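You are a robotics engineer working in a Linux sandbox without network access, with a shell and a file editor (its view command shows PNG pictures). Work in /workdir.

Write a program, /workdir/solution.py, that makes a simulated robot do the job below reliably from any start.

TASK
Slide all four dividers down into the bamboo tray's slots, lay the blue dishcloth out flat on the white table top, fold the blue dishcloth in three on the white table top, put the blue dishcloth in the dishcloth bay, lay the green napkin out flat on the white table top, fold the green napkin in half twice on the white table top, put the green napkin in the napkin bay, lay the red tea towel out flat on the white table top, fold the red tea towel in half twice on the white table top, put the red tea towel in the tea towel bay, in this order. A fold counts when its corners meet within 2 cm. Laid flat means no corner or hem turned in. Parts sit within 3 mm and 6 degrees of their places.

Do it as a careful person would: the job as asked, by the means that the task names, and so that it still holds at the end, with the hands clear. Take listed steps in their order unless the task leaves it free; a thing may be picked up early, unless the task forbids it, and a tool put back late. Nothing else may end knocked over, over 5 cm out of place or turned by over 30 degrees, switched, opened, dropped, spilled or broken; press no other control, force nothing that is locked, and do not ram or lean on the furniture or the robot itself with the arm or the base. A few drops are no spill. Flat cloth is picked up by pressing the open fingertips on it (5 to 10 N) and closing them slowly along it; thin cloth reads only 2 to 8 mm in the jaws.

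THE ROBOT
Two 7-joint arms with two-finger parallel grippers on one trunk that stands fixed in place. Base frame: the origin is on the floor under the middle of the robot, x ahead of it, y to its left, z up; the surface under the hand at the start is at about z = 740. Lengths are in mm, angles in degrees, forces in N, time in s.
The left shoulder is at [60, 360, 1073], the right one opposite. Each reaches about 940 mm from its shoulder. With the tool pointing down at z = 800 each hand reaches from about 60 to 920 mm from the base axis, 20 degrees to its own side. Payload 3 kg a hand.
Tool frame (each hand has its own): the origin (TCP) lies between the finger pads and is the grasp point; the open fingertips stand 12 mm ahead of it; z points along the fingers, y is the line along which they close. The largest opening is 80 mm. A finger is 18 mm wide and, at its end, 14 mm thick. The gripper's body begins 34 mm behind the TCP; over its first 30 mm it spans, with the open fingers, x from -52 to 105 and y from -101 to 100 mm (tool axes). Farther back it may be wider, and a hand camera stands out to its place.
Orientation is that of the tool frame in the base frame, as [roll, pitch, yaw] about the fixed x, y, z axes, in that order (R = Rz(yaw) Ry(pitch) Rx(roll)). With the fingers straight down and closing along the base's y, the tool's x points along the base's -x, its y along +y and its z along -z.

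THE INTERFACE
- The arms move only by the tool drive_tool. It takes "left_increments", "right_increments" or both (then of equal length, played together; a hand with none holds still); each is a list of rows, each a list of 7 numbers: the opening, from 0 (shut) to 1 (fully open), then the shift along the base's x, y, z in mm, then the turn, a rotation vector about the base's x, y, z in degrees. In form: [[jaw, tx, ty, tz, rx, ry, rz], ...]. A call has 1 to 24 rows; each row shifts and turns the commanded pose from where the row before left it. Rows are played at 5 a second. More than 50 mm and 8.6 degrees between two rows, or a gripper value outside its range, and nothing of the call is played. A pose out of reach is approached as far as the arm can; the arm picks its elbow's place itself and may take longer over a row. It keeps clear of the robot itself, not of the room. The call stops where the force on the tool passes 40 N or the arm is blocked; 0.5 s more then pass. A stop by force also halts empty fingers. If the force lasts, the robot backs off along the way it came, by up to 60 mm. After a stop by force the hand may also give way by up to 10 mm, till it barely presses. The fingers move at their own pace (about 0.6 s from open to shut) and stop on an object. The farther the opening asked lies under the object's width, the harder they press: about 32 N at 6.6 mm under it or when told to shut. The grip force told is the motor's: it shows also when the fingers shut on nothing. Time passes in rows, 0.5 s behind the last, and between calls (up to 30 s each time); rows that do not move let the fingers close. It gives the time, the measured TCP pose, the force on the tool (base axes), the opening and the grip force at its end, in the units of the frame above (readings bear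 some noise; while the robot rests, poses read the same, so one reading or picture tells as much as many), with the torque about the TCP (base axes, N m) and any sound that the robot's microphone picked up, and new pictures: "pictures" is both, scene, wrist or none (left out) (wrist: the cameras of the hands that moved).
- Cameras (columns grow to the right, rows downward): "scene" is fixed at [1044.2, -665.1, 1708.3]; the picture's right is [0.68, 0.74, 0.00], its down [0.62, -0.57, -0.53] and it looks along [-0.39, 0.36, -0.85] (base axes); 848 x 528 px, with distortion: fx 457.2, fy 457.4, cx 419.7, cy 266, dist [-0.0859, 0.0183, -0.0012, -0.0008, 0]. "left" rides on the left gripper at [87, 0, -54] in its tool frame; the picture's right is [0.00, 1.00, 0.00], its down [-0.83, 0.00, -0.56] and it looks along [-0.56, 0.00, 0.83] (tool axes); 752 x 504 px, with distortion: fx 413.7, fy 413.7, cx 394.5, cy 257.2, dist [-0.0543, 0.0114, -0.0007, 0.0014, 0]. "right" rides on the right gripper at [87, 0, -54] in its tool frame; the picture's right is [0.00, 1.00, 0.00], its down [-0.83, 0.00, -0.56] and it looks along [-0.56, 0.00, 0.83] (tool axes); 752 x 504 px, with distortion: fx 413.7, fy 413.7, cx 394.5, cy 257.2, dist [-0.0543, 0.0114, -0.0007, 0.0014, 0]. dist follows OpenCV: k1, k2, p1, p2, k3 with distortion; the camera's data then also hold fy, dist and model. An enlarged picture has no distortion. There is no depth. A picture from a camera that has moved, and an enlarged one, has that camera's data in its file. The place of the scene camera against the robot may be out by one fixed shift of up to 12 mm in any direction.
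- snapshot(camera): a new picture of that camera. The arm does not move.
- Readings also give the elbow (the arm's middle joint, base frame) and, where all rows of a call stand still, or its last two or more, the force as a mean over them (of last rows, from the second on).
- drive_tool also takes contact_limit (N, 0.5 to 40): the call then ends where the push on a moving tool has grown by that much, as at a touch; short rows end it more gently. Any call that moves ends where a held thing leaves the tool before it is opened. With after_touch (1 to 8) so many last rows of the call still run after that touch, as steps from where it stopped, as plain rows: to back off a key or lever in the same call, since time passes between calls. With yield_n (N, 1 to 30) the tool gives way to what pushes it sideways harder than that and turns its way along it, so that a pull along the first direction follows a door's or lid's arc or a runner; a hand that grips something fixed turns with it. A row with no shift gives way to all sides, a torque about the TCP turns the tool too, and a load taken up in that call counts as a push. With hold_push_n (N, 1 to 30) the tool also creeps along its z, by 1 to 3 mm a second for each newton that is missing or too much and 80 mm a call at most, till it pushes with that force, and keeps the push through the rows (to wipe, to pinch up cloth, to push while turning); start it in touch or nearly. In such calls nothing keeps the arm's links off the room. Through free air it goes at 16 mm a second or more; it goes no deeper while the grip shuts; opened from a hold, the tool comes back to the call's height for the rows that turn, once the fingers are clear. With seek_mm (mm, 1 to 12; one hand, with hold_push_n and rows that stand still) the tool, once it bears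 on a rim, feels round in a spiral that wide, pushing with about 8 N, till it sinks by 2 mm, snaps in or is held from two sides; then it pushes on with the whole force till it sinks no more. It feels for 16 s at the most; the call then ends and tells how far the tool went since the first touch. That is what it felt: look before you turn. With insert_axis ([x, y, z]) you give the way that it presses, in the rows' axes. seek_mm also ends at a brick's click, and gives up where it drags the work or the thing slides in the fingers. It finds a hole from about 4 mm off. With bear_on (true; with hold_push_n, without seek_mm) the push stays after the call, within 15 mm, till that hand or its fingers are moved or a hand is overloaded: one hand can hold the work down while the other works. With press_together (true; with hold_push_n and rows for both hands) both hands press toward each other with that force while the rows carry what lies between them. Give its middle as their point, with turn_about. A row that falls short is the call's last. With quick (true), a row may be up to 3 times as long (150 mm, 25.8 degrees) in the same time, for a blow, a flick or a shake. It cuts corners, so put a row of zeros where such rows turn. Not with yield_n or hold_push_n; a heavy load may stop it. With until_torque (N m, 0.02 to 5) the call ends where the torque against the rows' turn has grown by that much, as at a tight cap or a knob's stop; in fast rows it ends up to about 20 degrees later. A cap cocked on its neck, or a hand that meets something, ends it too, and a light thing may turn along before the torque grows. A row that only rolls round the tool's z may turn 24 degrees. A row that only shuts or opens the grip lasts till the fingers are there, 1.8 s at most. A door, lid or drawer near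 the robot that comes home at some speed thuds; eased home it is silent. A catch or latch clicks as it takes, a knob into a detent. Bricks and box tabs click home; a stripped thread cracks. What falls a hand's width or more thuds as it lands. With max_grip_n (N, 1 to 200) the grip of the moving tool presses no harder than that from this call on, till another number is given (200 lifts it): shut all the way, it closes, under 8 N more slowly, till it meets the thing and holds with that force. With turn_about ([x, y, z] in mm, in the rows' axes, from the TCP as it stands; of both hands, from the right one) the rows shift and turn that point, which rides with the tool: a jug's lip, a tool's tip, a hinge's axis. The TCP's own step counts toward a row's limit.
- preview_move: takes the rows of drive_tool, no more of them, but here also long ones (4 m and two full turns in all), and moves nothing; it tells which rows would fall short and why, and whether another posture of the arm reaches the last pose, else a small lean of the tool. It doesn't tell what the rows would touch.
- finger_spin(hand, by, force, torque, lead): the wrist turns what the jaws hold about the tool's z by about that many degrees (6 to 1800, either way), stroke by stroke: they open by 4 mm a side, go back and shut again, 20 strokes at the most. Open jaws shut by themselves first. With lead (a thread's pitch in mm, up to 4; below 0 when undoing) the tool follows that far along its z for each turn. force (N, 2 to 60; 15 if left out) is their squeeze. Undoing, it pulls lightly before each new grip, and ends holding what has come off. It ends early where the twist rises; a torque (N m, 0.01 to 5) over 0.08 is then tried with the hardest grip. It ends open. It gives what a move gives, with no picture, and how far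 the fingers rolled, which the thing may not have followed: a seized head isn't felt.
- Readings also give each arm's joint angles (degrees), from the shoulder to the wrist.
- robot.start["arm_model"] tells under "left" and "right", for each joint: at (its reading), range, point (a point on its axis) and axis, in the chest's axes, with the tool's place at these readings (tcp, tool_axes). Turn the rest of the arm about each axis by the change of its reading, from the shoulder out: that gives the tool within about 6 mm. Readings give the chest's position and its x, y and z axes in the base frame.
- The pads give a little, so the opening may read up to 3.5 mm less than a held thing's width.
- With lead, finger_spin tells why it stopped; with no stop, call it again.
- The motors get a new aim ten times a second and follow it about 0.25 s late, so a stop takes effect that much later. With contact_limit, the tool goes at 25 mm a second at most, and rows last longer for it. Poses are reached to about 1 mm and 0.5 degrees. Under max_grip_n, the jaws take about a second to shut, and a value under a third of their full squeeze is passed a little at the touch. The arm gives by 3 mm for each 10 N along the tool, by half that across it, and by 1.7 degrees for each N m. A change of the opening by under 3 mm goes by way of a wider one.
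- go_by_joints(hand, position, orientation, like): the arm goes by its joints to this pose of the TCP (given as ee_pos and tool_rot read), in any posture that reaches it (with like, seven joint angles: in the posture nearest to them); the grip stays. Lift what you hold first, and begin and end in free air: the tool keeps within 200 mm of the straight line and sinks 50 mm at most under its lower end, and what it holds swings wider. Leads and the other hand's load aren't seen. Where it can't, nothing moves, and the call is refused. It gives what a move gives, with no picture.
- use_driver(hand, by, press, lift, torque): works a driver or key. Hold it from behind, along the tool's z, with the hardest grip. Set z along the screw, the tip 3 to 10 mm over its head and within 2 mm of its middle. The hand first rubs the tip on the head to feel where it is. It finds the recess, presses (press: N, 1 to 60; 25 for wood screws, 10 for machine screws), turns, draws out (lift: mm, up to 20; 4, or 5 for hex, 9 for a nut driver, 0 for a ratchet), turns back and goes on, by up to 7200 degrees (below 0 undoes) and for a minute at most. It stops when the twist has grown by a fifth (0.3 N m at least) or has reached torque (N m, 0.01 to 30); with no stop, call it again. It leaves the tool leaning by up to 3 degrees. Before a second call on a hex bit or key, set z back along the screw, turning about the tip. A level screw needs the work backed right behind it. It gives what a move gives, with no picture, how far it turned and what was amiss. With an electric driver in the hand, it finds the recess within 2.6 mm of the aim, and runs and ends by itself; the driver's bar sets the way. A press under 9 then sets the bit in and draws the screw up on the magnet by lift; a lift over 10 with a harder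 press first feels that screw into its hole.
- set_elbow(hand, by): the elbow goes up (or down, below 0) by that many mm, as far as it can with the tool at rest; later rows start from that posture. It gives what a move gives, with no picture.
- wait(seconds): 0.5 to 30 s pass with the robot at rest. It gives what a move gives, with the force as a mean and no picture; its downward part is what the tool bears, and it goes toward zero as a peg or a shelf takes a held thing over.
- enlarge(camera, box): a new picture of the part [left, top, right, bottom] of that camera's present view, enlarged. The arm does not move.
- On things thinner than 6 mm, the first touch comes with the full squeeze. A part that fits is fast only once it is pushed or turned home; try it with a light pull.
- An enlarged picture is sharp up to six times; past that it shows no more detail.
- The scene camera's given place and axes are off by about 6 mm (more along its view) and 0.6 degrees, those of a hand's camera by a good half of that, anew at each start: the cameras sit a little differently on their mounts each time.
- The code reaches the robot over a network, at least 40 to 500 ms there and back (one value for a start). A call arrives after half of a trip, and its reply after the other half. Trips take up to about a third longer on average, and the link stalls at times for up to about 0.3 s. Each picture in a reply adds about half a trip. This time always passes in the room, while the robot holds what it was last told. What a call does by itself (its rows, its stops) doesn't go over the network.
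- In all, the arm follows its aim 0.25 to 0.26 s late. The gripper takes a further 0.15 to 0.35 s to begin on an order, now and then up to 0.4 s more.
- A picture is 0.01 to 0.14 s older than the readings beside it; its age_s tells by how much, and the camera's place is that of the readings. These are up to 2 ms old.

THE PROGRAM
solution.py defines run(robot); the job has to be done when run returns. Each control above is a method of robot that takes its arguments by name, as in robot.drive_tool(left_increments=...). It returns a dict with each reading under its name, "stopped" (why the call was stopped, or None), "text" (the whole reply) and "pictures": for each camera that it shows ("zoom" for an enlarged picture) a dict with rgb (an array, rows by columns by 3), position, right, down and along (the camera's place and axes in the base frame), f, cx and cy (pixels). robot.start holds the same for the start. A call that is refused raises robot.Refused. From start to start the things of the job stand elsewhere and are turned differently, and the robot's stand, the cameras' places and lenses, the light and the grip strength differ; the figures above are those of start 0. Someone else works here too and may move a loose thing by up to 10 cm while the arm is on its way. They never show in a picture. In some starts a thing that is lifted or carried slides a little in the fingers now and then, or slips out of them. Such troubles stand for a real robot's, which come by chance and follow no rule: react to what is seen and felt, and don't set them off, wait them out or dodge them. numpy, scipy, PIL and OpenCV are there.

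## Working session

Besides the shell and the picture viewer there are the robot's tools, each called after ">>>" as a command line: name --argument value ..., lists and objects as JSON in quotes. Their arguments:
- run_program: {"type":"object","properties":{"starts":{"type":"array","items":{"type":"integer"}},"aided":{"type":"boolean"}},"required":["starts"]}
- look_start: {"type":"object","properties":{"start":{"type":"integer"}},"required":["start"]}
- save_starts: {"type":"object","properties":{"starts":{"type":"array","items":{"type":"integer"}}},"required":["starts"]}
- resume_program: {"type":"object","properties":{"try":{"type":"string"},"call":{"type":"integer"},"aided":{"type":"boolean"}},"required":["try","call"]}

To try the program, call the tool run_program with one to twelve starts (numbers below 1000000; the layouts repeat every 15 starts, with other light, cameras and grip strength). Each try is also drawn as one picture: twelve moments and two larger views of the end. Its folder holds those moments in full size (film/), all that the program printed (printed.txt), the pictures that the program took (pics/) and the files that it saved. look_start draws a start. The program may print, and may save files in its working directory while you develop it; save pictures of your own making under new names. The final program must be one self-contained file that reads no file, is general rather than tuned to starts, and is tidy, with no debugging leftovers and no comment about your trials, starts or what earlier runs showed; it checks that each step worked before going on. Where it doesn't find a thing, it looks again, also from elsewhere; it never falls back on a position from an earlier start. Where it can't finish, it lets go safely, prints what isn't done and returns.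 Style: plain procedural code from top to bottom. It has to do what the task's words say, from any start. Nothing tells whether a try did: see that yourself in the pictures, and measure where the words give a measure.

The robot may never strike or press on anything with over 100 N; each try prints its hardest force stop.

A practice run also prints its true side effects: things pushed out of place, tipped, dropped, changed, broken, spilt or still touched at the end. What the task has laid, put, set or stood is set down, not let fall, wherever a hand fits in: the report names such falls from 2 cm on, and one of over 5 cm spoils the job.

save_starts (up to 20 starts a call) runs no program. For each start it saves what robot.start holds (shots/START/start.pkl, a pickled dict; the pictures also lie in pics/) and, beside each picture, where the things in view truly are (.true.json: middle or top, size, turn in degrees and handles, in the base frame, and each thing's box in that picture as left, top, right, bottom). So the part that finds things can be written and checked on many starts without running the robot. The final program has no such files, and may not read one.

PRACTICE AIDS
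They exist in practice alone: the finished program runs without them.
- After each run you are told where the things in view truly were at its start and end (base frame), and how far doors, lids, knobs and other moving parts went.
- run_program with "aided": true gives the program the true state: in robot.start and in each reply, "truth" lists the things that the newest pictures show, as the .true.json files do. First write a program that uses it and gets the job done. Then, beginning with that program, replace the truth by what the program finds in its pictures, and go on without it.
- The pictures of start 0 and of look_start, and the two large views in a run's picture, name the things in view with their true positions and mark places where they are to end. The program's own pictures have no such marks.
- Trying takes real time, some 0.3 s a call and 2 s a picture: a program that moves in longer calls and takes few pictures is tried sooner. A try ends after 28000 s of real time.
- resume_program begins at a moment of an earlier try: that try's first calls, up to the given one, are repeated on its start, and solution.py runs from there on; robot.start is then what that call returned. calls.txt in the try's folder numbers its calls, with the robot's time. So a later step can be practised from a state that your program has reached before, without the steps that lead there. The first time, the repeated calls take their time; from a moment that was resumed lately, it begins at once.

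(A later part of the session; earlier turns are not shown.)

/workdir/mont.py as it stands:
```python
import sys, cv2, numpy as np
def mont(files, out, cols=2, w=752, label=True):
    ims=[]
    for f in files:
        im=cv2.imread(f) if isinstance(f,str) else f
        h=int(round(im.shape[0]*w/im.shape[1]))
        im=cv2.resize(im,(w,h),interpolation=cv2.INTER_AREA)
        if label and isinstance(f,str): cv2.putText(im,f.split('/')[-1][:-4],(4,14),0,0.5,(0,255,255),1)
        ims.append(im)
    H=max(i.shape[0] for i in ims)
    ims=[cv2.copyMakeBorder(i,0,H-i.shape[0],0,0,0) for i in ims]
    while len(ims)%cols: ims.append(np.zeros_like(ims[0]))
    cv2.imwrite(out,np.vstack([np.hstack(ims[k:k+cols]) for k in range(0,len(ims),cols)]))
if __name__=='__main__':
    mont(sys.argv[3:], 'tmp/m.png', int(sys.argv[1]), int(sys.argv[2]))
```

>>> run_program --starts '[96,97,98,99,100,101,102,103,104,105,106,107]' --aided true

```text
start 96: the program ran to its end; ended at 901 s after 405 calls; force stops 3, the hardest at 40 N; side effects: wl tray was pushed out of place; picture: runs/031_start96/film.png
truly, at the start (base frame, mm): tray divider middle [546.0, -111.0, 760.0], turned -90.0 degrees; tray divider middle [592.0, -90.0, 760.0], turned -86.0 degrees; tray divider middle [672.0, -117.0, 760.0], turned 106.0 degrees; tray divider middle [787.0, -122.0, 760.0], turned 94.0 degrees; blue dishcloth middle [570.0, 202.0, 756.0]; white table top top [820.0, -100.0, 740.0], turned -90.0 degrees; dishcloth bay top [575.0, -455.0, 745.0], turned -90.0 degrees; green napkin middle [791.0, 194.0, 757.0]; napkin bay top [725.0, -455.0, 745.0], turned -90.0 degrees; red tea towel middle [682.0, 435.0, 761.0]; tea towel bay top [902.0, -455.0, 745.0],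 turned -90.0 degrees
truly, at the end (base frame, mm): tray divider middle [351.0, -442.0, 765.0], turned -90.0 degrees; tray divider middle [478.0, -441.0, 765.0], turned -90.0 degrees; tray divider middle [651.0, -440.0, 765.0], turned 90.0 degrees; tray divider middle [895.0, -381.0, 746.0], turned 90.0 degrees; blue dishcloth middle [543.0, 53.0, 739.0]; white table top top [820.0, -100.0, 740.0], turned -90.0 degrees; green napkin middle [887.0, 399.0, 761.0]; napkin bay top [564.0, -440.0, 745.0], turned -90.0 degrees; red tea towel middle [682.0, 435.0, 761.0]; tea towel bay top [741.0, -440.0, 745.0], turned -90.0 degrees; bamboo drawer tray middle [591.0, -440.0, 763.0], turned -90.0 degrees

start 97: the program ran to its end; ended at 409 s after 199 calls; force stops 3, the hardest at 40 N; side effects: wl napkin on the floor; picture: runs/031_start97/film.png
truly, at the start (base frame, mm): tray divider middle [542.0, -163.0, 760.0], turned -100.0 degrees; tray divider middle [637.0, -81.0, 760.0], turned -93.0 degrees; tray divider middle [835.0, -141.0, 760.0], turned -89.0 degrees; tray divider middle [715.0, -115.0, 760.0], turned -91.0 degrees; blue dishcloth middle [554.0, 134.0, 755.0]; white table top top [820.0, -150.0, 740.0], turned -90.0 degrees; dishcloth bay top [575.0, -505.0, 745.0], turned -90.0 degrees; green napkin middle [803.0, 166.0, 759.0]; napkin bay top [725.0, -505.0, 745.0], turned -90.0 degrees; red tea towel middle [648.0, 387.0, 761.0]; tea towel bay top [902.0, -505.0, 745.0], turned -90.0 degrees; bamboo drawer tray middle [752.0, -505.0, 763.0], turned -90.0 degrees
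truly, at the end (base frame, mm): tray divider middle [513.0, -507.0, 765.0], turned -90.0 degrees; tray divider middle [640.0, -507.0, 765.0], turned -90.0 degrees; tray divider middle [993.0, -507.0, 765.0], turned -90.0 degrees; tray divider middle [813.0, -507.0, 765.0], turned -90.0 degrees; blue dishcloth middle [558.0, -762.0, 765.0]; white table top top [820.0, -150.0, 740.0], turned -90.0 degrees; dishcloth bay top [577.0, -507.0, 745.0], turned -90.0 degrees; napkin bay top [727.0, -507.0, 745.0], turned -90.0 degrees; red tea towel middle [648.0, 387.0, 761.0]; tea towel bay top [903.0, -507.0, 745.0], turned -90.0 degrees; bamboo drawer tray middle [753.0, -507.0, 763.0], turned -90.0 degrees

start 98: the program ran to its end; ended at 902 s after 355 calls; force stops 8, the hardest at 40 N; side effects: wl tray was pushed out of place; wl towel is still touched; picture: runs/031_start98/film.png
truly, at the start (base frame, mm): tray divider middle [537.0, -195.0, 760.0], turned -102.0 degrees; tray divider middle [627.0, -202.0, 760.0], turned -96.0 degrees; tray divider middle [675.0, -210.0, 760.0], turned -90.0 degrees; tray divider middle [869.0, -225.0, 760.0], turned -109.0 degrees; blue dishcloth middle [570.0, 102.0, 756.0]; white table top top [820.0, -200.0, 740.0], turned -90.0 degrees; dishcloth bay top [575.0, -555.0, 745.0], turned -90.0 degrees; green napkin middle [791.0, 94.0, 757.0]; napkin bay top [725.0, -555.0, 745.0], turned -90.0 degrees; red tea towel middle [736.0, 334.0, 761.0]; tea towel bay top [902.0, -555.0, 745.0], turned -90.0 degrees
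truly, at the end (base frame, mm): tray divider middle [342.0, -543.0, 765.0], turned -87.0 degrees; tray divider middle [469.0, -537.0, 765.0], turned -87.0 degrees; tray divider middle [641.0, -527.0, 765.0], turned -87.0 degrees; tray divider middle [748.0, -478.0, 775.0], turned -105.0 degrees; blue dishcloth middle [567.0, -770.0, 760.0]; white table top top [820.0, -200.0, 740.0], turned -90.0 degrees; dishcloth bay top [405.0, -539.0, 745.0], turned -87.0 degrees; green napkin middle [731.0, -791.0, 760.0]; napkin bay top [555.0, -532.0, 745.0], turned -87.0 degrees; red tea towel middle [730.0, -50.0, 747.0]

start 99: the program ran to its end; ended at 913 s after 417 calls; force stops 4, the hardest at 40 N; side effects: wl cloth is still touched; picture: runs/031_start99/film.png
truly, at the start (base frame, mm): tray divider middle [658.0, -6.0, 760.0], turned 97.0 degrees; tray divider middle [600.0, -85.0, 760.0], turned -89.0 degrees; tray divider middle [865.0, -127.0, 760.0], turned 106.0 degrees; tray divider middle [730.0, -85.0, 760.0], turned -93.0 degrees; blue dishcloth middle [555.0, 194.0, 754.0]; white table top top [820.0, -100.0, 740.0], turned -90.0 degrees; dishcloth bay top [575.0, -455.0, 745.0], turned -90.0 degrees; green napkin middle [791.0, 194.0, 757.0]; napkin bay top [725.0, -455.0, 745.0], turned -90.0 degrees; red tea towel middle [705.0, 430.0, 760.0]; tea towel bay top [902.0, -455.0, 745.0], turned -90.0 degrees; bamboo drawer tray middle [752.0, -455.0, 763.0], turned -90.0 degrees
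truly, at the end (base frame, mm): tray divider middle [638.0, -453.0, 765.0], turned 90.0 degrees; tray divider middle [511.0, -454.0, 765.0], turned -90.0 degrees; tray divider middle [991.0, -454.0, 765.0], turned 90.0 degrees; tray divider middle [811.0, -454.0, 765.0], turned -90.0 degrees; blue dishcloth middle [633.0, 48.0, 745.0]; white table top top [820.0, -100.0, 740.0], turned -90.0 degrees; dishcloth bay top [575.0, -453.0, 745.0], turned -90.0 degrees; green napkin middle [887.0, 402.0, 758.0]; napkin bay top [725.0, -453.0, 745.0], turned -90.0 degrees; red tea towel middle [705.0, 430.0, 760.0]; tea towel bay top [901.0, -454.0, 745.0], turned -90.0 degrees; bamboo drawer tray middle [751.0, -454.0, 763.0], turned -90.0 degrees

start 100: the program ran to its end; ended at 772 s after 338 calls; force stops 3, the hardest at 40 N; side effects: wl napkin on the floor; picture: runs/031_start100/film.png
truly, at the start (base frame, mm): tray divider middle [531.0, -115.0, 760.0], turned 73.0 degrees; tray divider middle [626.0, -103.0, 760.0], turned -93.0 degrees; tray divider middle [681.0, -104.0, 760.0], turned -89.0 degrees; tray divider middle [745.0, -119.0, 760.0], turned 98.0 degrees; blue dishcloth middle [570.0, 202.0, 756.0]; white table top top [820.0, -100.0, 740.0], turned -90.0 degrees; dishcloth bay top [575.0, -455.0, 745.0], turned -90.0 degrees; green napkin middle [803.0, 169.0, 753.0]; napkin bay top [725.0, -455.0, 745.0], turned -90.0 degrees; red tea towel middle [734.0, 408.0, 758.0]; tea towel bay top [902.0, -455.0, 745.0], turned -90.0 degrees
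truly, at the end (base frame, mm): tray divider middle [635.0, -456.0, 765.0], turned 91.0 degrees; tray divider middle [507.0, -456.0, 765.0], turned -89.0 degrees; tray divider middle [808.0, -454.0, 765.0], turned -89.0 degrees; tray divider middle [988.0, -451.0, 765.0], turned 91.0 degrees; blue dishcloth middle [559.0, -715.0, 760.0]; white table top top [820.0, -100.0, 740.0], turned -90.0 degrees; dishcloth bay top [571.0, -456.0, 745.0], turned -89.0 degrees; napkin bay top [721.0, -455.0, 745.0], turned -89.0 degrees; red tea towel middle [734.0, 408.0, 758.0]; tea towel bay top [897.0, -453.0, 745.0], turned -89.0 degrees; bamboo drawer tray middle [747.0, -454.0, 763.0], turned -89.0 degrees

start 101: the program ran to its end; ended at 304 s after 124 calls; force stops 2, the hardest at 40 N; side effects: wl towel on the floor; picture: runs/031_start101/film.png
truly, at the start (base frame, mm): tray divider middle [757.0, -124.0, 760.0], turned -69.0 degrees; tray divider middle [559.0, -124.0, 760.0], turned 106.0 degrees; tray divider middle [675.0, -110.0, 760.0], turned -90.0 degrees; tray divider middle [643.0, -96.0, 760.0], turned -91.0 degrees; blue dishcloth middle [570.0, 202.0, 756.0]; white table top top [820.0, -100.0, 740.0], turned -90.0 degrees; dishcloth bay top [575.0, -455.0, 745.0], turned -90.0 degrees; green napkin middle [791.0, 194.0, 757.0]; napkin bay top [725.0, -455.0, 745.0], turned -90.0 degrees; red tea towel middle [743.0, 432.0, 761.0]; tea towel bay top [902.0, -455.0, 745.0], turned -90.0 degrees; bamboo drawer tray middle [752.0, -455.0, 763.0], turned -90.0 degrees
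truly, at the end (base frame, mm): tray divider middle [991.0, -455.0, 765.0], turned -90.0 degrees; tray divider middle [510.0, -453.0, 765.0], turned 90.0 degrees; tray divider middle [811.0, -454.0, 765.0], turned -90.0 degrees; tray divider middle [638.0, -454.0, 765.0], turned -90.0 degrees; blue dishcloth middle [574.0, -713.0, 763.0]; white table top top [820.0, -100.0, 740.0], turned -90.0 degrees; dishcloth bay top [574.0, -453.0, 745.0], turned -90.0 degrees; green napkin middle [733.0, -716.0, 757.0]; napkin bay top [724.0, -453.0, 745.0], turned -90.0 degrees; tea towel bay top [901.0, -455.0, 745.0], turned -90.0 degrees; bamboo drawer tray middle [751.0, -454.0, 763.0], turned -90.0 degrees

start 102: the program ran to its end; ended at 456 s after 208 calls; force stops 2, the hardest at 40 N; side effects: wl cloth on the floor; picture: runs/031_start102/film.png
truly, at the start (base frame, mm): tray divider middle [561.0, -186.0, 760.0], turned -83.0 degrees; tray divider middle [617.0, -148.0, 760.0], turned -91.0 degrees; tray divider middle [664.0, -155.0, 760.0], turned -95.0 degrees; tray divider middle [851.0, -221.0, 760.0], turned -108.0 degrees; blue dishcloth middle [554.0, 93.0, 755.0]; white table top top [820.0, -200.0, 740.0], turned -90.0 degrees; dishcloth bay top [575.0, -555.0, 745.0], turned -90.0 degrees; green napkin middle [811.0, 87.0, 756.0]; napkin bay top [725.0, -555.0, 745.0], turned -90.0 degrees; red tea towel middle [661.0, 354.0, 760.0]; tea towel bay top [902.0, -555.0, 745.0], turned -90.0 degrees; bamboo drawer tray middle [752.0, -555.0, 763.0], turned -90.0 degrees
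truly, at the end (base frame, mm): tray divider middle [511.0, -557.0, 765.0], turned -90.0 degrees; tray divider middle [638.0, -557.0, 765.0], turned -90.0 degrees; tray divider middle [811.0, -557.0, 765.0], turned -90.0 degrees; tray divider middle [991.0, -557.0, 765.0], turned -90.0 degrees; white table top top [820.0, -200.0, 740.0], turned -90.0 degrees; dishcloth bay top [574.0, -557.0, 745.0], turned -90.0 degrees; green napkin middle [894.0, 303.0, 757.0]; napkin bay top [724.0, -557.0, 745.0], turned -90.0 degrees; red tea towel middle [661.0, 354.0, 760.0]; tea towel bay top [901.0, -556.0, 745.0], turned -90.0 degrees; bamboo drawer tray middle [751.0, -557.0, 763.0], turned -90.0 degrees

start 103: the program ran to its end; ended at 673 s after 271 calls; force stops 3, the hardest at 40 N; side effects: wl napkin is still touched; picture: runs/031_start103/film.png
truly, at the start (base frame, mm): tray divider middle [510.0, -120.0, 760.0], turned -90.0 degrees; tray divider middle [598.0, -109.0, 760.0], turned 68.0 degrees; tray divider middle [475.0, -126.0, 760.0], turned -92.0 degrees; tray divider middle [700.0, -131.0, 760.0], turned -91.0 degrees; blue dishcloth middle [585.0, 197.0, 755.0]; white table top top [820.0, -100.0, 740.0], turned -90.0 degrees; dishcloth bay top [575.0, -455.0, 745.0], turned -90.0 degrees; green napkin middle [835.0, 185.0, 758.0]; napkin bay top [725.0, -455.0, 745.0], turned -90.0 degrees; red tea towel middle [695.0, 436.0, 759.0]; tea towel bay top [902.0, -455.0, 745.0], turned -90.0 degrees
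truly, at the end (base frame, mm): tray divider middle [511.0, -456.0, 765.0], turned -90.0 degrees; tray divider middle [638.0, -455.0, 765.0], turned 90.0 degrees; tray divider middle [811.0, -454.0, 765.0], turned -90.0 degrees; tray divider middle [991.0, -453.0, 765.0], turned -90.0 degrees; blue dishcloth middle [561.0, -702.0, 768.0]; white table top top [820.0, -100.0, 740.0], turned -90.0 degrees; dishcloth bay top [575.0, -455.0, 745.0], turned -90.0 degrees; green napkin middle [764.0, 41.0, 750.0]; napkin bay top [725.0, -454.0, 745.0], turned -90.0 degrees; red tea towel middle [695.0, 436.0, 759.0]; tea towel bay top [901.0, -453.0, 745.0], turned -90.0 degrees; bamboo drawer tray middle [751.0, -454.0, 763.0], turned -90.0 degrees

start 104: the program ran to its end; ended at 679 s after 283 calls; force stops 4, the hardest at 40 N; side effects: wl towel is still touched; picture: runs/031_start104/film.png
truly, at the start (base frame, mm): tray divider middle [502.0, -123.0, 760.0], turned -88.0 degrees; tray divider middle [639.0, -80.0, 760.0], turned -67.0 degrees; tray divider middle [867.0, -73.0, 760.0], turned -89.0 degrees; tray divider middle [770.0, -101.0, 760.0], turned -83.0 degrees; blue dishcloth middle [570.0, 202.0, 756.0]; white table top top [820.0, -100.0, 740.0], turned -90.0 degrees; dishcloth bay top [575.0, -455.0, 745.0], turned -90.0 degrees; green napkin middle [816.0, 187.0, 756.0]; napkin bay top [725.0, -455.0, 745.0], turned -90.0 degrees; red tea towel middle [675.0, 426.0, 759.0]; tea towel bay top [902.0, -455.0, 745.0], turned -90.0 degrees; bamboo drawer tray middle [752.0, -455.0, 763.0], turned -90.0 degrees
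truly, at the end (base frame, mm): tray divider middle [510.0, -456.0, 765.0], turned -90.0 degrees; tray divider middle [637.0, -456.0, 765.0], turned -90.0 degrees; tray divider middle [991.0, -454.0, 765.0], turned -90.0 degrees; tray divider middle [811.0, -456.0, 765.0], turned -90.0 degrees; blue dishcloth middle [570.0, -715.0, 765.0]; white table top top [820.0, -100.0, 740.0], turned -90.0 degrees; dishcloth bay top [574.0, -456.0, 745.0], turned -90.0 degrees; green napkin middle [718.0, -714.0, 759.0]; napkin bay top [724.0, -455.0, 745.0], turned -90.0 degrees; red tea towel middle [676.0, -17.0, 745.0]; tea towel bay top [900.0, -455.0, 745.0], turned -90.0 degrees; bamboo drawer tray middle [750.0, -455.0, 763.0], turned -90.0 degrees

start 105: the program ran to its end; ended at 691 s after 299 calls; force stops 3, the hardest at 40 N; side effects: wl cloth is still touched; picture: runs/031_start105/film.png
truly, at the start (base frame, mm): tray divider middle [514.0, -163.0, 760.0], turned -85.0 degrees; tray divider middle [582.0, -229.0, 760.0], turned -83.0 degrees; tray divider middle [654.0, -225.0, 760.0], turned -91.0 degrees; tray divider middle [829.0, -235.0, 760.0], turned 128.0 degrees; blue dishcloth middle [560.0, 104.0, 755.0]; white table top top [820.0, -200.0, 740.0], turned -90.0 degrees; dishcloth bay top [575.0, -555.0, 745.0], turned -90.0 degrees; green napkin middle [815.0, 99.0, 756.0]; napkin bay top [725.0, -555.0, 745.0], turned -90.0 degrees; red tea towel middle [696.0, 326.0, 766.0]; tea towel bay top [902.0, -555.0, 745.0], turned -90.0 degrees; bamboo drawer tray middle [752.0, -555.0, 763.0], turned -90.0 degrees
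truly, at the end (base frame, mm): tray divider middle [508.0, -553.0, 765.0], turned -90.0 degrees; tray divider middle [635.0, -554.0, 765.0], turned -90.0 degrees; tray divider middle [808.0, -554.0, 765.0], turned -90.0 degrees; tray divider middle [988.0, -554.0, 765.0], turned 90.0 degrees; blue dishcloth middle [623.0, -301.0, 1008.0]; white table top top [820.0, -200.0, 740.0], turned -90.0 degrees; dishcloth bay top [571.0, -553.0, 745.0], turned -90.0 degrees; green napkin middle [906.0, 290.0, 757.0]; napkin bay top [721.0, -553.0, 745.0], turned -90.0 degrees; red tea towel middle [696.0, 326.0, 766.0]; tea towel bay top [898.0, -554.0, 745.0], turned -90.0 degrees

start 106: the program ran to its end; ended at 561 s after 241 calls; force stops 1, the hardest at 40 N; side effects: wl napkin on the floor; picture: runs/031_start106/film.png
truly, at the start (base frame, mm): tray divider middle [525.0, -196.0, 760.0], turned 85.0 degrees; tray divider middle [595.0, -228.0, 760.0], turned -86.0 degrees; tray divider middle [659.0, -128.0, 760.0], turned -90.0 degrees; tray divider middle [874.0, -220.0, 760.0], turned 86.0 degrees; blue dishcloth middle [569.0, 85.0, 755.0]; white table top top [820.0, -200.0, 740.0], turned -90.0 degrees; dishcloth bay top [575.0, -555.0, 745.0], turned -90.0 degrees; green napkin middle [833.0, 88.0, 758.0]; napkin bay top [725.0, -555.0, 745.0], turned -90.0 degrees; red tea towel middle [669.0, 342.0, 758.0]; tea towel bay top [902.0, -555.0, 745.0], turned -90.0 degrees
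truly, at the end (base frame, mm): tray divider middle [512.0, -550.0, 765.0], turned 90.0 degrees; tray divider middle [639.0, -550.0, 765.0], turned -90.0 degrees; tray divider middle [812.0, -550.0, 765.0], turned -90.0 degrees; tray divider middle [992.0, -550.0, 765.0], turned 90.0 degrees; blue dishcloth middle [569.0, -794.0, 770.0]; white table top top [820.0, -200.0, 740.0], turned -90.0 degrees; dishcloth bay top [575.0, -549.0, 745.0], turned -90.0 degrees; napkin bay top [725.0, -550.0, 745.0], turned -90.0 degrees; red tea towel middle [669.0, 342.0, 758.0]; tea towel bay top [902.0, -550.0, 745.0], turned -90.0 degrees; bamboo drawer tray middle [752.0, -550.0, 763.0], turned -90.0 degrees

start 107: the program ran to its end; ended at 784 s after 305 calls; force stops 3, the hardest at 40 N; side effects: wl towel on the floor; picture: runs/031_start107/film.png
truly, at the start (base frame, mm): tray divider middle [552.0, -233.0, 760.0], turned -100.0 degrees; tray divider middle [643.0, -226.0, 760.0], turned -91.0 degrees; tray divider middle [706.0, -232.0, 760.0], turned -77.0 degrees; tray divider middle [844.0, -189.0, 760.0], turned 68.0 degrees; blue dishcloth middle [557.0, 93.0, 754.0]; white table top top [820.0, -200.0, 740.0], turned -90.0 degrees; dishcloth bay top [575.0, -555.0, 745.0], turned -90.0 degrees; green napkin middle [814.0, 87.0, 755.0]; napkin bay top [725.0, -555.0, 745.0], turned -90.0 degrees; red tea towel middle [684.0, 306.0, 759.0]; tea towel bay top [902.0, -555.0, 745.0], turned -90.0 degrees; bamboo drawer tray middle [752.0, -555.0, 763.0], turned -90.0 degrees
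truly, at the end (base frame, mm): tray divider middle [507.0, -556.0, 765.0], turned -90.0 degrees; tray divider middle [635.0, -555.0, 765.0], turned -90.0 degrees; tray divider middle [808.0, -555.0, 765.0], turned -90.0 degrees; tray divider middle [988.0, -554.0, 765.0], turned 90.0 degrees; blue dishcloth middle [570.0, -808.0, 767.0]; white table top top [820.0, -200.0, 740.0], turned -90.0 degrees; dishcloth bay top [571.0, -555.0, 745.0], turned -90.0 degrees; green napkin middle [731.0, -814.0, 756.0]; napkin bay top [721.0, -555.0, 745.0], turned -90.0 degrees; red tea towel middle [460.0, -141.0, 15.0]; tea towel bay top [898.0, -554.0, 745.0], turned -90.0 degrees
```

```bash
cd /workdir; for k in 97 101 102 106; do echo "=== $k"; sed -n '/DIVIDERS/,$p' runs/031_start$k/notes.txt | grep -v "tray \[" | cut -c1-175; done
```

```text
=== 97
[90 182] DIVIDERS True
[100 201] short [ 8. 19. 46. 73.] 3
[101 203] short [15.  3. 12. 25. 39. 52. 66.] 2
[103 205] short [15. 38. 60. 83.] 3
[104 206] short [ 1.  8. 19. 30. 42. 53. 64. 76.] 2
[105 207] left 324 [-1.2  2.   6.7 -0.6  0.1  0.7]
[107 222] CLOTH green napkin
[109 227] shot 1 aside green napkin area 18773 at [783.9 172.3] [154.3 191.6 154.3 191.6] [72.9 63.1]
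[113 235] pinch {'left': [70, 754.2, 2.9]}
[120 249] shot 2 take (18, 60) 0.21 area 12832 at [902.6 346.5] [147.5 136.2 147.5 136.2] [50.  62.1]
[125 259] pinch {'left': [60, 752.4, 2.1]}
[129 273] shot 3 partner (18, 60) 0.61 area 31771 at [687.9  21.7] [175.  243.8 154.4 266.6] [24.7 44.2]
[134 286] pinch {'right': [60, 752.4, 2.3]}
[137 292] stretched 278 335 [2.1, 1.8] 
[139 292] watch taut 1 [2.1, 1.8]
[143 302] shot 4 partner (34, 42) 1.13 area 28215 at [718.7 -13.5] [165.3 341.  165.3 341. ] [ 82.5 127.7]
[144 306] short [265. 241. 218. 194. 171. 147. 123. 100.  76.  53.  29.   6.  18.  42.] 3
[145 308] short [ 8.  4. 16. 27. 39.] 2
[147 310] short [ 22.  44.  66.  88.  99. 110.] 3
[148 311] short [ 22.  44.  66.  88.  99. 110.] 2
[149 312] press_on missed [array([-14.8,  12. , 113. ])]
[149 312] pinch {'left': [42, 868.0, 41.7]}
[151 313] short [35. 70.] 3
[152 314] short [35. 70.] 2
[154 318] shot 5 partner (34, 42) 1.13 area 28187 at [718.9 -13.5] [165.6 341.2 165.6 341.2] [ 82.6 127.7]
[155 323] short [263. 240. 216. 192. 169. 145. 121.  98.  74.  50.  26.   4.  21.  45.] 3
[156 324] short [ 3.  9. 20. 32. 44.] 2
[158 327] short [ 22.  44.  67.  90. 101. 112.] 3
[159 327] short [ 22.  45.  67.  90. 101. 112.] 2
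[160 328] press_on missed [array([-16.8,  12.9, 115.7])]
[160 328] pinch {'left': [42, 870.7, 42.1]}
[162 330] short [35. 70.] 3
[163 330] short [35. 70.] 2
[165 335] shot 6 partner (34, 42) 1.13 area 28222 at [718.7 -13.5] [165.6 340.2 165.6 340.2] [ 82.7 127.6]
[166 339] short [262. 240. 218. 195. 173. 151. 129. 106.  84.  62.  40.  17.   5.  27.  49.] 3
[167 340] short [ 4. 15. 26. 37. 48.] 2
[169 342] short [ 24.  49.  73.  97. 108. 119.] 3
[170 342] short [ 24.  49.  73.  97. 108. 119.] 2
[171 343] press_on missed [array([-18.6,  13.2, 122.5])]
[171 343] pinch {'left': [42, 877.5, 42.3]}
[173 345] short [35. 70.] 3
[174 346] short [35. 70.] 2
[176 350] shot 7 partner (34, 42) 1.13 area 28178 at [718.6 -13.3] [165.4 341.  165.4 341. ] [ 82.1 127.6]
[180 358] shot 8 take (18, 60) 0.47 area 29489 at [728.1  -8.9] [174.  321.7 174.  321.7] [ 81.1 113.7]
[185 371] pinch {'left': [60, 752.3, 1.7], 'right': [60, 753.7, 2.6]}
[188 378] stretched 190 211 [1.7, 2.2] stopped in row 6 (right hand): the force on the tool changed by as muc
[189 378] watch taut 2 [1.7, 2.2]
[193 386] watch laid 3 [60.0, 59.6]
[198 405] RESULT crumpled
=== 101
[65 140] DIVIDERS True
[76 163] left 290 [-1.2 -8.9  0.  -0.9  0.1 -0.1]
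[82 199] CLOTH red tea towel
[83 203] shot 1 take (18, 60) 0.23 area 22115 at [744.8 439.8] [140.6 160.4 115.3 238.8] [19.  22.3]
[88 214] pinch {'left': [60, 752.1, 1.4]}
[92 229] shot 2 partner (18, 60) 0.97 area 34573 at [665.2 118.8] [223.6 221.7  99.4 374.5] [20.1 49.1]
[97 239] pinch {'right': [60, 752.3, 2.5]}
[100 246] stretched 382 438 [1.4, 2.7] 
[102 246] watch taut 1 [1.4, 2.7]
[106 256] shot 3 partner (18, 60) 0.97 area 57044 at [708.9  37.7] [227.5 418.7 227.5 418.7] [103.8 147.6]
[110 268] pinch {'right': [60, 754.6, 2.2]}
[113 275] stretched 309 324 [1.4, 2.2] stopped in row 5 (left hand): the force on the tool changed by as much
[114 275] watch taut 2 [1.4, 2.2]
[118 283] watch laid 3 [60.6, 59.9]
[123 301] RESULT crumpled
=== 102
[73 156] DIVIDERS True
[82 173] short [627. 542. 458. 373. 288. 204. 119.  34.  51.] 3
[83 175] short [31. 11. 53.] 2
[85 177] short [ 39.  82. 125.] 3
[86 178] short [ 14.  34.  55.  77.  98. 119.] 2
[88 181] short [23. 47. 71.] 3
[89 182] short [10. 21. 33. 45. 57. 69.] 2
[90 183] left 286 [-0.9 -5.   5.3 -0.3 -0.3 -0.3]
[90 183] CLOTH blue dishcloth
[92 190] shot 1 aside green napkin area 16162 at [805.1  85.2] [112.5 223.3 112.5 223.3] [56.  60.7]
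[96 204] pinch {'left': [70, 756.4, 5.3]}
[103 222] shot 2 take (18, 60) 0.48 area 29823 at [531.2  90.9] [200.2 218.8 183.1 111.7] [22.7 20.3]
[109 235] pinch {'right': [60, 752.2, 7.2]}
[112 246] shot 3 partner (18, 60) 0.93 area 39110 at [680.1 -55.7] [136.  419.8 250.6 184. ] [40.5 99.5]
[116 257] pinch {'left': [60, 754.6, 4.9]}
[119 263] stretched 311 333 [4.0, 5.2] 
[121 263] watch taut 1 [4.0, 5.2]
[125 273] shot 4 partner (34, 42) 1.08 area 30171 at [719.3 -44.5] [169.8 360.4 169.8 360.4] [ 83.9 127.2]
[126 278] short [286. 262. 238. 215. 191. 167. 143. 120.  96.  72.  49.  25.   2.  23.] 3
[127 280] short [ 1. 11. 23.] 2
[129 283] short [23. 48. 72. 83. 94.] 3
[130 284] short [23. 48. 72. 83. 94.] 2
[131 285] press_on missed [array([-8.7, -6.9, 99. ])]
[131 285] pinch {'right': [42, 854.0, 41.8]}
[133 286] short [35. 70.] 3
[134 287] short [35. 70.] 2
[136 291] shot 5 partner (34, 42) 1.08 area 30187 at [719.3 -43.9] [169.9 360.5 169.9 360.5] [ 84.8 127. ]
[137 296] short [287. 263. 239. 215. 191. 167. 143. 118.  94.  70.  46.  22.   2.  26.] 3
[138 297] short [ 2. 14. 26.] 2
[140 300] short [25. 50. 75. 86. 97.] 3
[141 301] short [25. 50. 75. 86. 97.] 2
[142 302] press_on missed [array([ -9.5,  -7.7, 102.5])]
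[142 302] pinch {'right': [42, 857.5, 42.1]}
[144 303] short [35. 70.] 3
[145 304] short [35. 70.] 2
[147 308] shot 6 partner (34, 42) 1.08 area 30100 at [719.8 -44.5] [169.1 359.8 169.1 359.8] [ 83.9 126.6]
[148 312] short [286. 262. 238. 214. 190. 166. 142. 118.  93.  69.  45.  21.   3.  27.] 3
[149 314] short [ 4. 15. 27.] 2
[151 317] short [25. 50. 76. 86. 97.] 3
[152 318] short [25. 50. 76. 86. 97.] 2
[153 318] press_on missed [array([-11.8,  -9.7, 102. ])]
[153 318] pinch {'right': [42, 857.0, 41.7]}
[155 320] short [35. 70.] 3
[156 321] short [35. 70.] 2
[158 325] shot 7 partner (34, 42) 1.08 area 30153 at [719.3 -44.6] [169.9 359.9 169.9 359.9] [ 84.2 127.1]
[162 332] shot 8 take (18, 60) 0.49 area 30553 at [719.8 -45. ] [170.4 358.9 170.4 358.9] [ 84.8 126.1]
[166 344] pinch {'left': [60, 755.8, 5.9], 'right': [60, 758.0, 4.5]}
[169 351] stretched 191 204 [4.4, 3.9] stopped in row 5 (right hand): the force on the tool changed by as muc
[170 351] watch taut 2 [4.4, 3.9]
[174 358] watch laid 3 [59.8, 59.1]
[175 361] shot 9 draw 0.67 area 42156 at [538.6 -61. ] [164.2 249.2 178.8 241.8] [4.7 5. ]
[179 371] drawn {'left': array([147.6,   2. ,   0. ]), 'right': array([150.,  -2.,   0.])} None
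[181 376] shot 10 crumpled > flat area 62306 at [646.1 -59.6] [250.4 249.4 249.4 248.8] [2.7 3.9]
[185 392] pinch {'left': [42, 756.5, 3.9], 'right': [42, 756.8, 5.3]}
[189 401] shot 11 flat > crumpled area 24168 at [566.7 -52.2] [ 83.6 260.4 107.8 252.6] [7.3 8.5]
[190 404] shot 12 take (18, 60) 0.40 area 24691 at [569.3 -52.9] [ 87.8 257.8 110.3 250.6] [6.2 6.7]
[194 420] pinch {'left': [60, 758.2, 4.6], 'right': [60, 755.3, 7.8]}
[197 426] stretched 219 216 [4.4, 7.1] stopped in row 3 (right hand): the force on the tool changed by as muc
[198 426] watch taut 4 [4.4, 7.1]
[202 434] watch laid 5 [59.6, 59.9]
[207 453] RESULT crumpled
=== 106
[73 167] DIVIDERS True
[82 186] short [621. 537. 454. 370. 287. 203. 120.  37.  47.] 3
[83 189] short [39.  4. 45.] 2
[85 192] short [ 21.  52.  82. 113.] 3
[86 193] short [ 19.  34.  49.  65.  80.  95. 111.] 2
[88 195] short [23. 48. 72.] 3
[89 196] short [11. 22. 35. 47. 59. 71.] 2
[90 197] left 312 [-1.2 -5.1 -3.5 -0.6  0.1  0.5]
[92 212] CLOTH green napkin
[94 219] shot 1 aside green napkin area 17363 at [833.3  76.1] [ 82.2 146.3 169.4 148.7] [32.7 16.3]
[98 234] pinch {'left': [70, 754.7, 2.9]}
[105 249] shot 2 take (18, 60) 0.23 area 14161 at [896.  276.8] [ 69.7 166.  162.4 110.5] [36.3 26.2]
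[109 259] pinch {'left': [60, 753.5, 2.2]}
[112 272] shot 3 partner (18, 60) 0.16 area 30270 at [698.6 -13.2] [125.5 256.8 210.8 179.3] [22.7 48.3]
[116 287] pinch {'right': [60, 753.5, 2.2]}
[119 294] stretched 251 300 [2.2, 2.2] stopped in row 9 (left hand): the force on the tool changed by as much
[121 294] watch taut 1 [2.2, 2.2]
[125 304] shot 4 partner (34, 42) 0.99 area 30546 at [716.3 -35.5] [178.9 291.3 178.9 291.3] [69.6 96.5]
[129 315] pinch {'left': [42, 754.2, 1.7]}
[132 322] stretched 267 294 [1.7, 2.2] stopped in row 6 (left hand): the force on the tool changed by as much
[133 322] watch taut 2 [1.7, 2.2]
[137 332] shot 5 partner (34, 42) 1.02 area 28958 at [764.4 -23.8] [203.3 238.2 203.3 238.2] [ 87.1 121.9]
[138 336] short [276. 253. 229. 206. 182. 159. 135. 112.  88.  65.  41.  18.   6.  29.] 3
[139 338] short [ 7. 18. 30.] 2
[143 346] pinch {'right': [42, 753.7, 2.0]}
[146 354] stretched 201 264 [1.7, 2.0] stopped in row 10 (right hand): the force on the tool changed by as mu
[147 354] watch taut 3 [1.7, 2.0]
[151 365] shot 6 partner (34, 42) 1.23 area 18310 at [757.7 -51.1] [125.5 299.3 112.8 148.8] [24.6 39.7]
[152 370] short [252. 229. 206. 183. 160. 136. 113.  90.  67.  44.  21.   3.  26.  49.  72.] 3
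[153 372] short [ 2. 10. 21. 33. 44. 56. 67.] 2
[155 374] short [ 19.  38.  56.  75.  94. 113. 123. 134.] 3
[156 375] short [ 19.  38.  56.  75.  94. 113. 123. 134.] 2
[157 376] press_on missed [array([-33.7,  18. , 134.3])]
[157 376] pinch {'left': [42, 889.3, 41.8]}
[159 378] short [35. 70.] 3
[160 379] short [35. 70.] 2
[162 383] shot 7 partner (34, 42) 1.23 area 18255 at [761.1 -56.9] [111.5 220.2 112.3 253.7] [26.5 52.2]
[163 387] short [261. 237. 214. 190. 166. 143. 119.  95.  72.  48.  24.   3.  23.  47.  71.] 3
[164 389] short [ 1. 12. 23. 35. 47. 59. 71.] 2
[166 392] short [ 20.  39.  59.  78.  98. 118. 128. 139.] 3
[167 393] short [ 20.  39.  59.  78.  98. 118. 128. 139.] 2
[168 394] press_on missed [array([-35.1,  18. , 138.8])]
[168 394] pinch {'left': [42, 893.8, 41.8]}
[170 396] short [35. 70.] 3
[171 397] short [35. 70.] 2
[173 401] shot 8 partner (34, 42) 1.23 area 18325 at [761.  -56.9] [112.6 219.  112.2 254.5] [26.3 53. ]
[177 415] pinch {'left': [42, 754.6, 6.6]}
[180 422] stretched 217 241 [2.1, 2.0] stopped in row 6 (left hand): the force on the tool changed by as much
[181 422] watch taut 4 [2.1, 2.0]
[185 432] shot 9 partner (18, 60) 1.23 area 19699 at [780.2 -49.4] [171.  200.2 171.  200.2] [ 78.9 111.7]
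[186 438] short [297. 269. 242. 215. 188. 161. 134. 107.  80.  53.  26.   2.  28.] 3
[187 439] short [ 2. 15. 28.] 2
[189 442] short [25. 50. 76. 86. 97.] 3
[190 443] short [25. 50. 76. 86. 97.] 2
[191 444] press_on missed [array([-14.2,   7.4, 101.8])]
[191 444] pinch {'left': [60, 856.8, 59.8]}
[193 446] short [35. 70.] 3
[194 447] short [35. 70.] 2
[196 451] shot 10 partner (18, 60) 1.23 area 19705 at [780.4 -49.1] [170.6 199.7 170.6 199.7] [ 78.7 110.6]
[197 456] short [286. 259. 232. 205. 178. 151. 124.  97.  70.  43.  17.  11.  38.] 3
[198 457] short [11. 24. 38.] 2
[200 460] short [ 21.  43.  64.  86.  96. 107.] 3
[201 461] short [ 21.  43.  64.  86.  96. 107.] 2
[202 462] press_on missed [array([-19.4,   8.1, 111.1])]
[202 462] pinch {'left': [60, 866.1, 60.1]}
[204 464] short [35. 70.] 3
[205 465] short [35. 70.] 2
[207 469] shot 11 partner (18, 60) 1.23 area 19691 at [779.8 -48.4] [171.2 199.4 171.2 199.4] [ 78.7 111.2]
[212 484] pinch {'left': [60, 753.2, 4.4]}
[215 490] stretched 215 232 [4.1, 2.0] stopped in row 5 (right hand): the force on the tool changed by as muc
[216 490] watch taut 5 [4.1, 2.0]
[220 500] shot 12 partner (18, 60) 1.23 area 20538 at [779.5 -41. ] [181.  195.7 181.  195.7] [ 80.2 113.1]
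[221 505] short [302. 275. 248. 221. 194. 167. 140. 113.  87.  60.  33.   7.  22.] 3
[222 507] short [ 4. 10. 23.] 2
[224 510] short [21. 46. 71. 82. 93.] 3
[227 521] pinch {'left': [60, 754.1, 3.0]}
[230 528] stretched 191 188 [2.7, 2.0] stopped in row 3 (right hand): the force on the tool changed by as muc
[231 528] watch taut 6 [2.7, 2.0]
[235 536] watch laid 7 [60.1, 60.3]
[240 558] RESULT crumpled
```

```bash
cd /workdir && python3 mont.py 7 270 $(for k in 97 101 102 106; do ls runs/031_start$k/[rf][0-9][0-9].png | sort -t/ -k3.2; done) && echo ok
```

```text
ok
```

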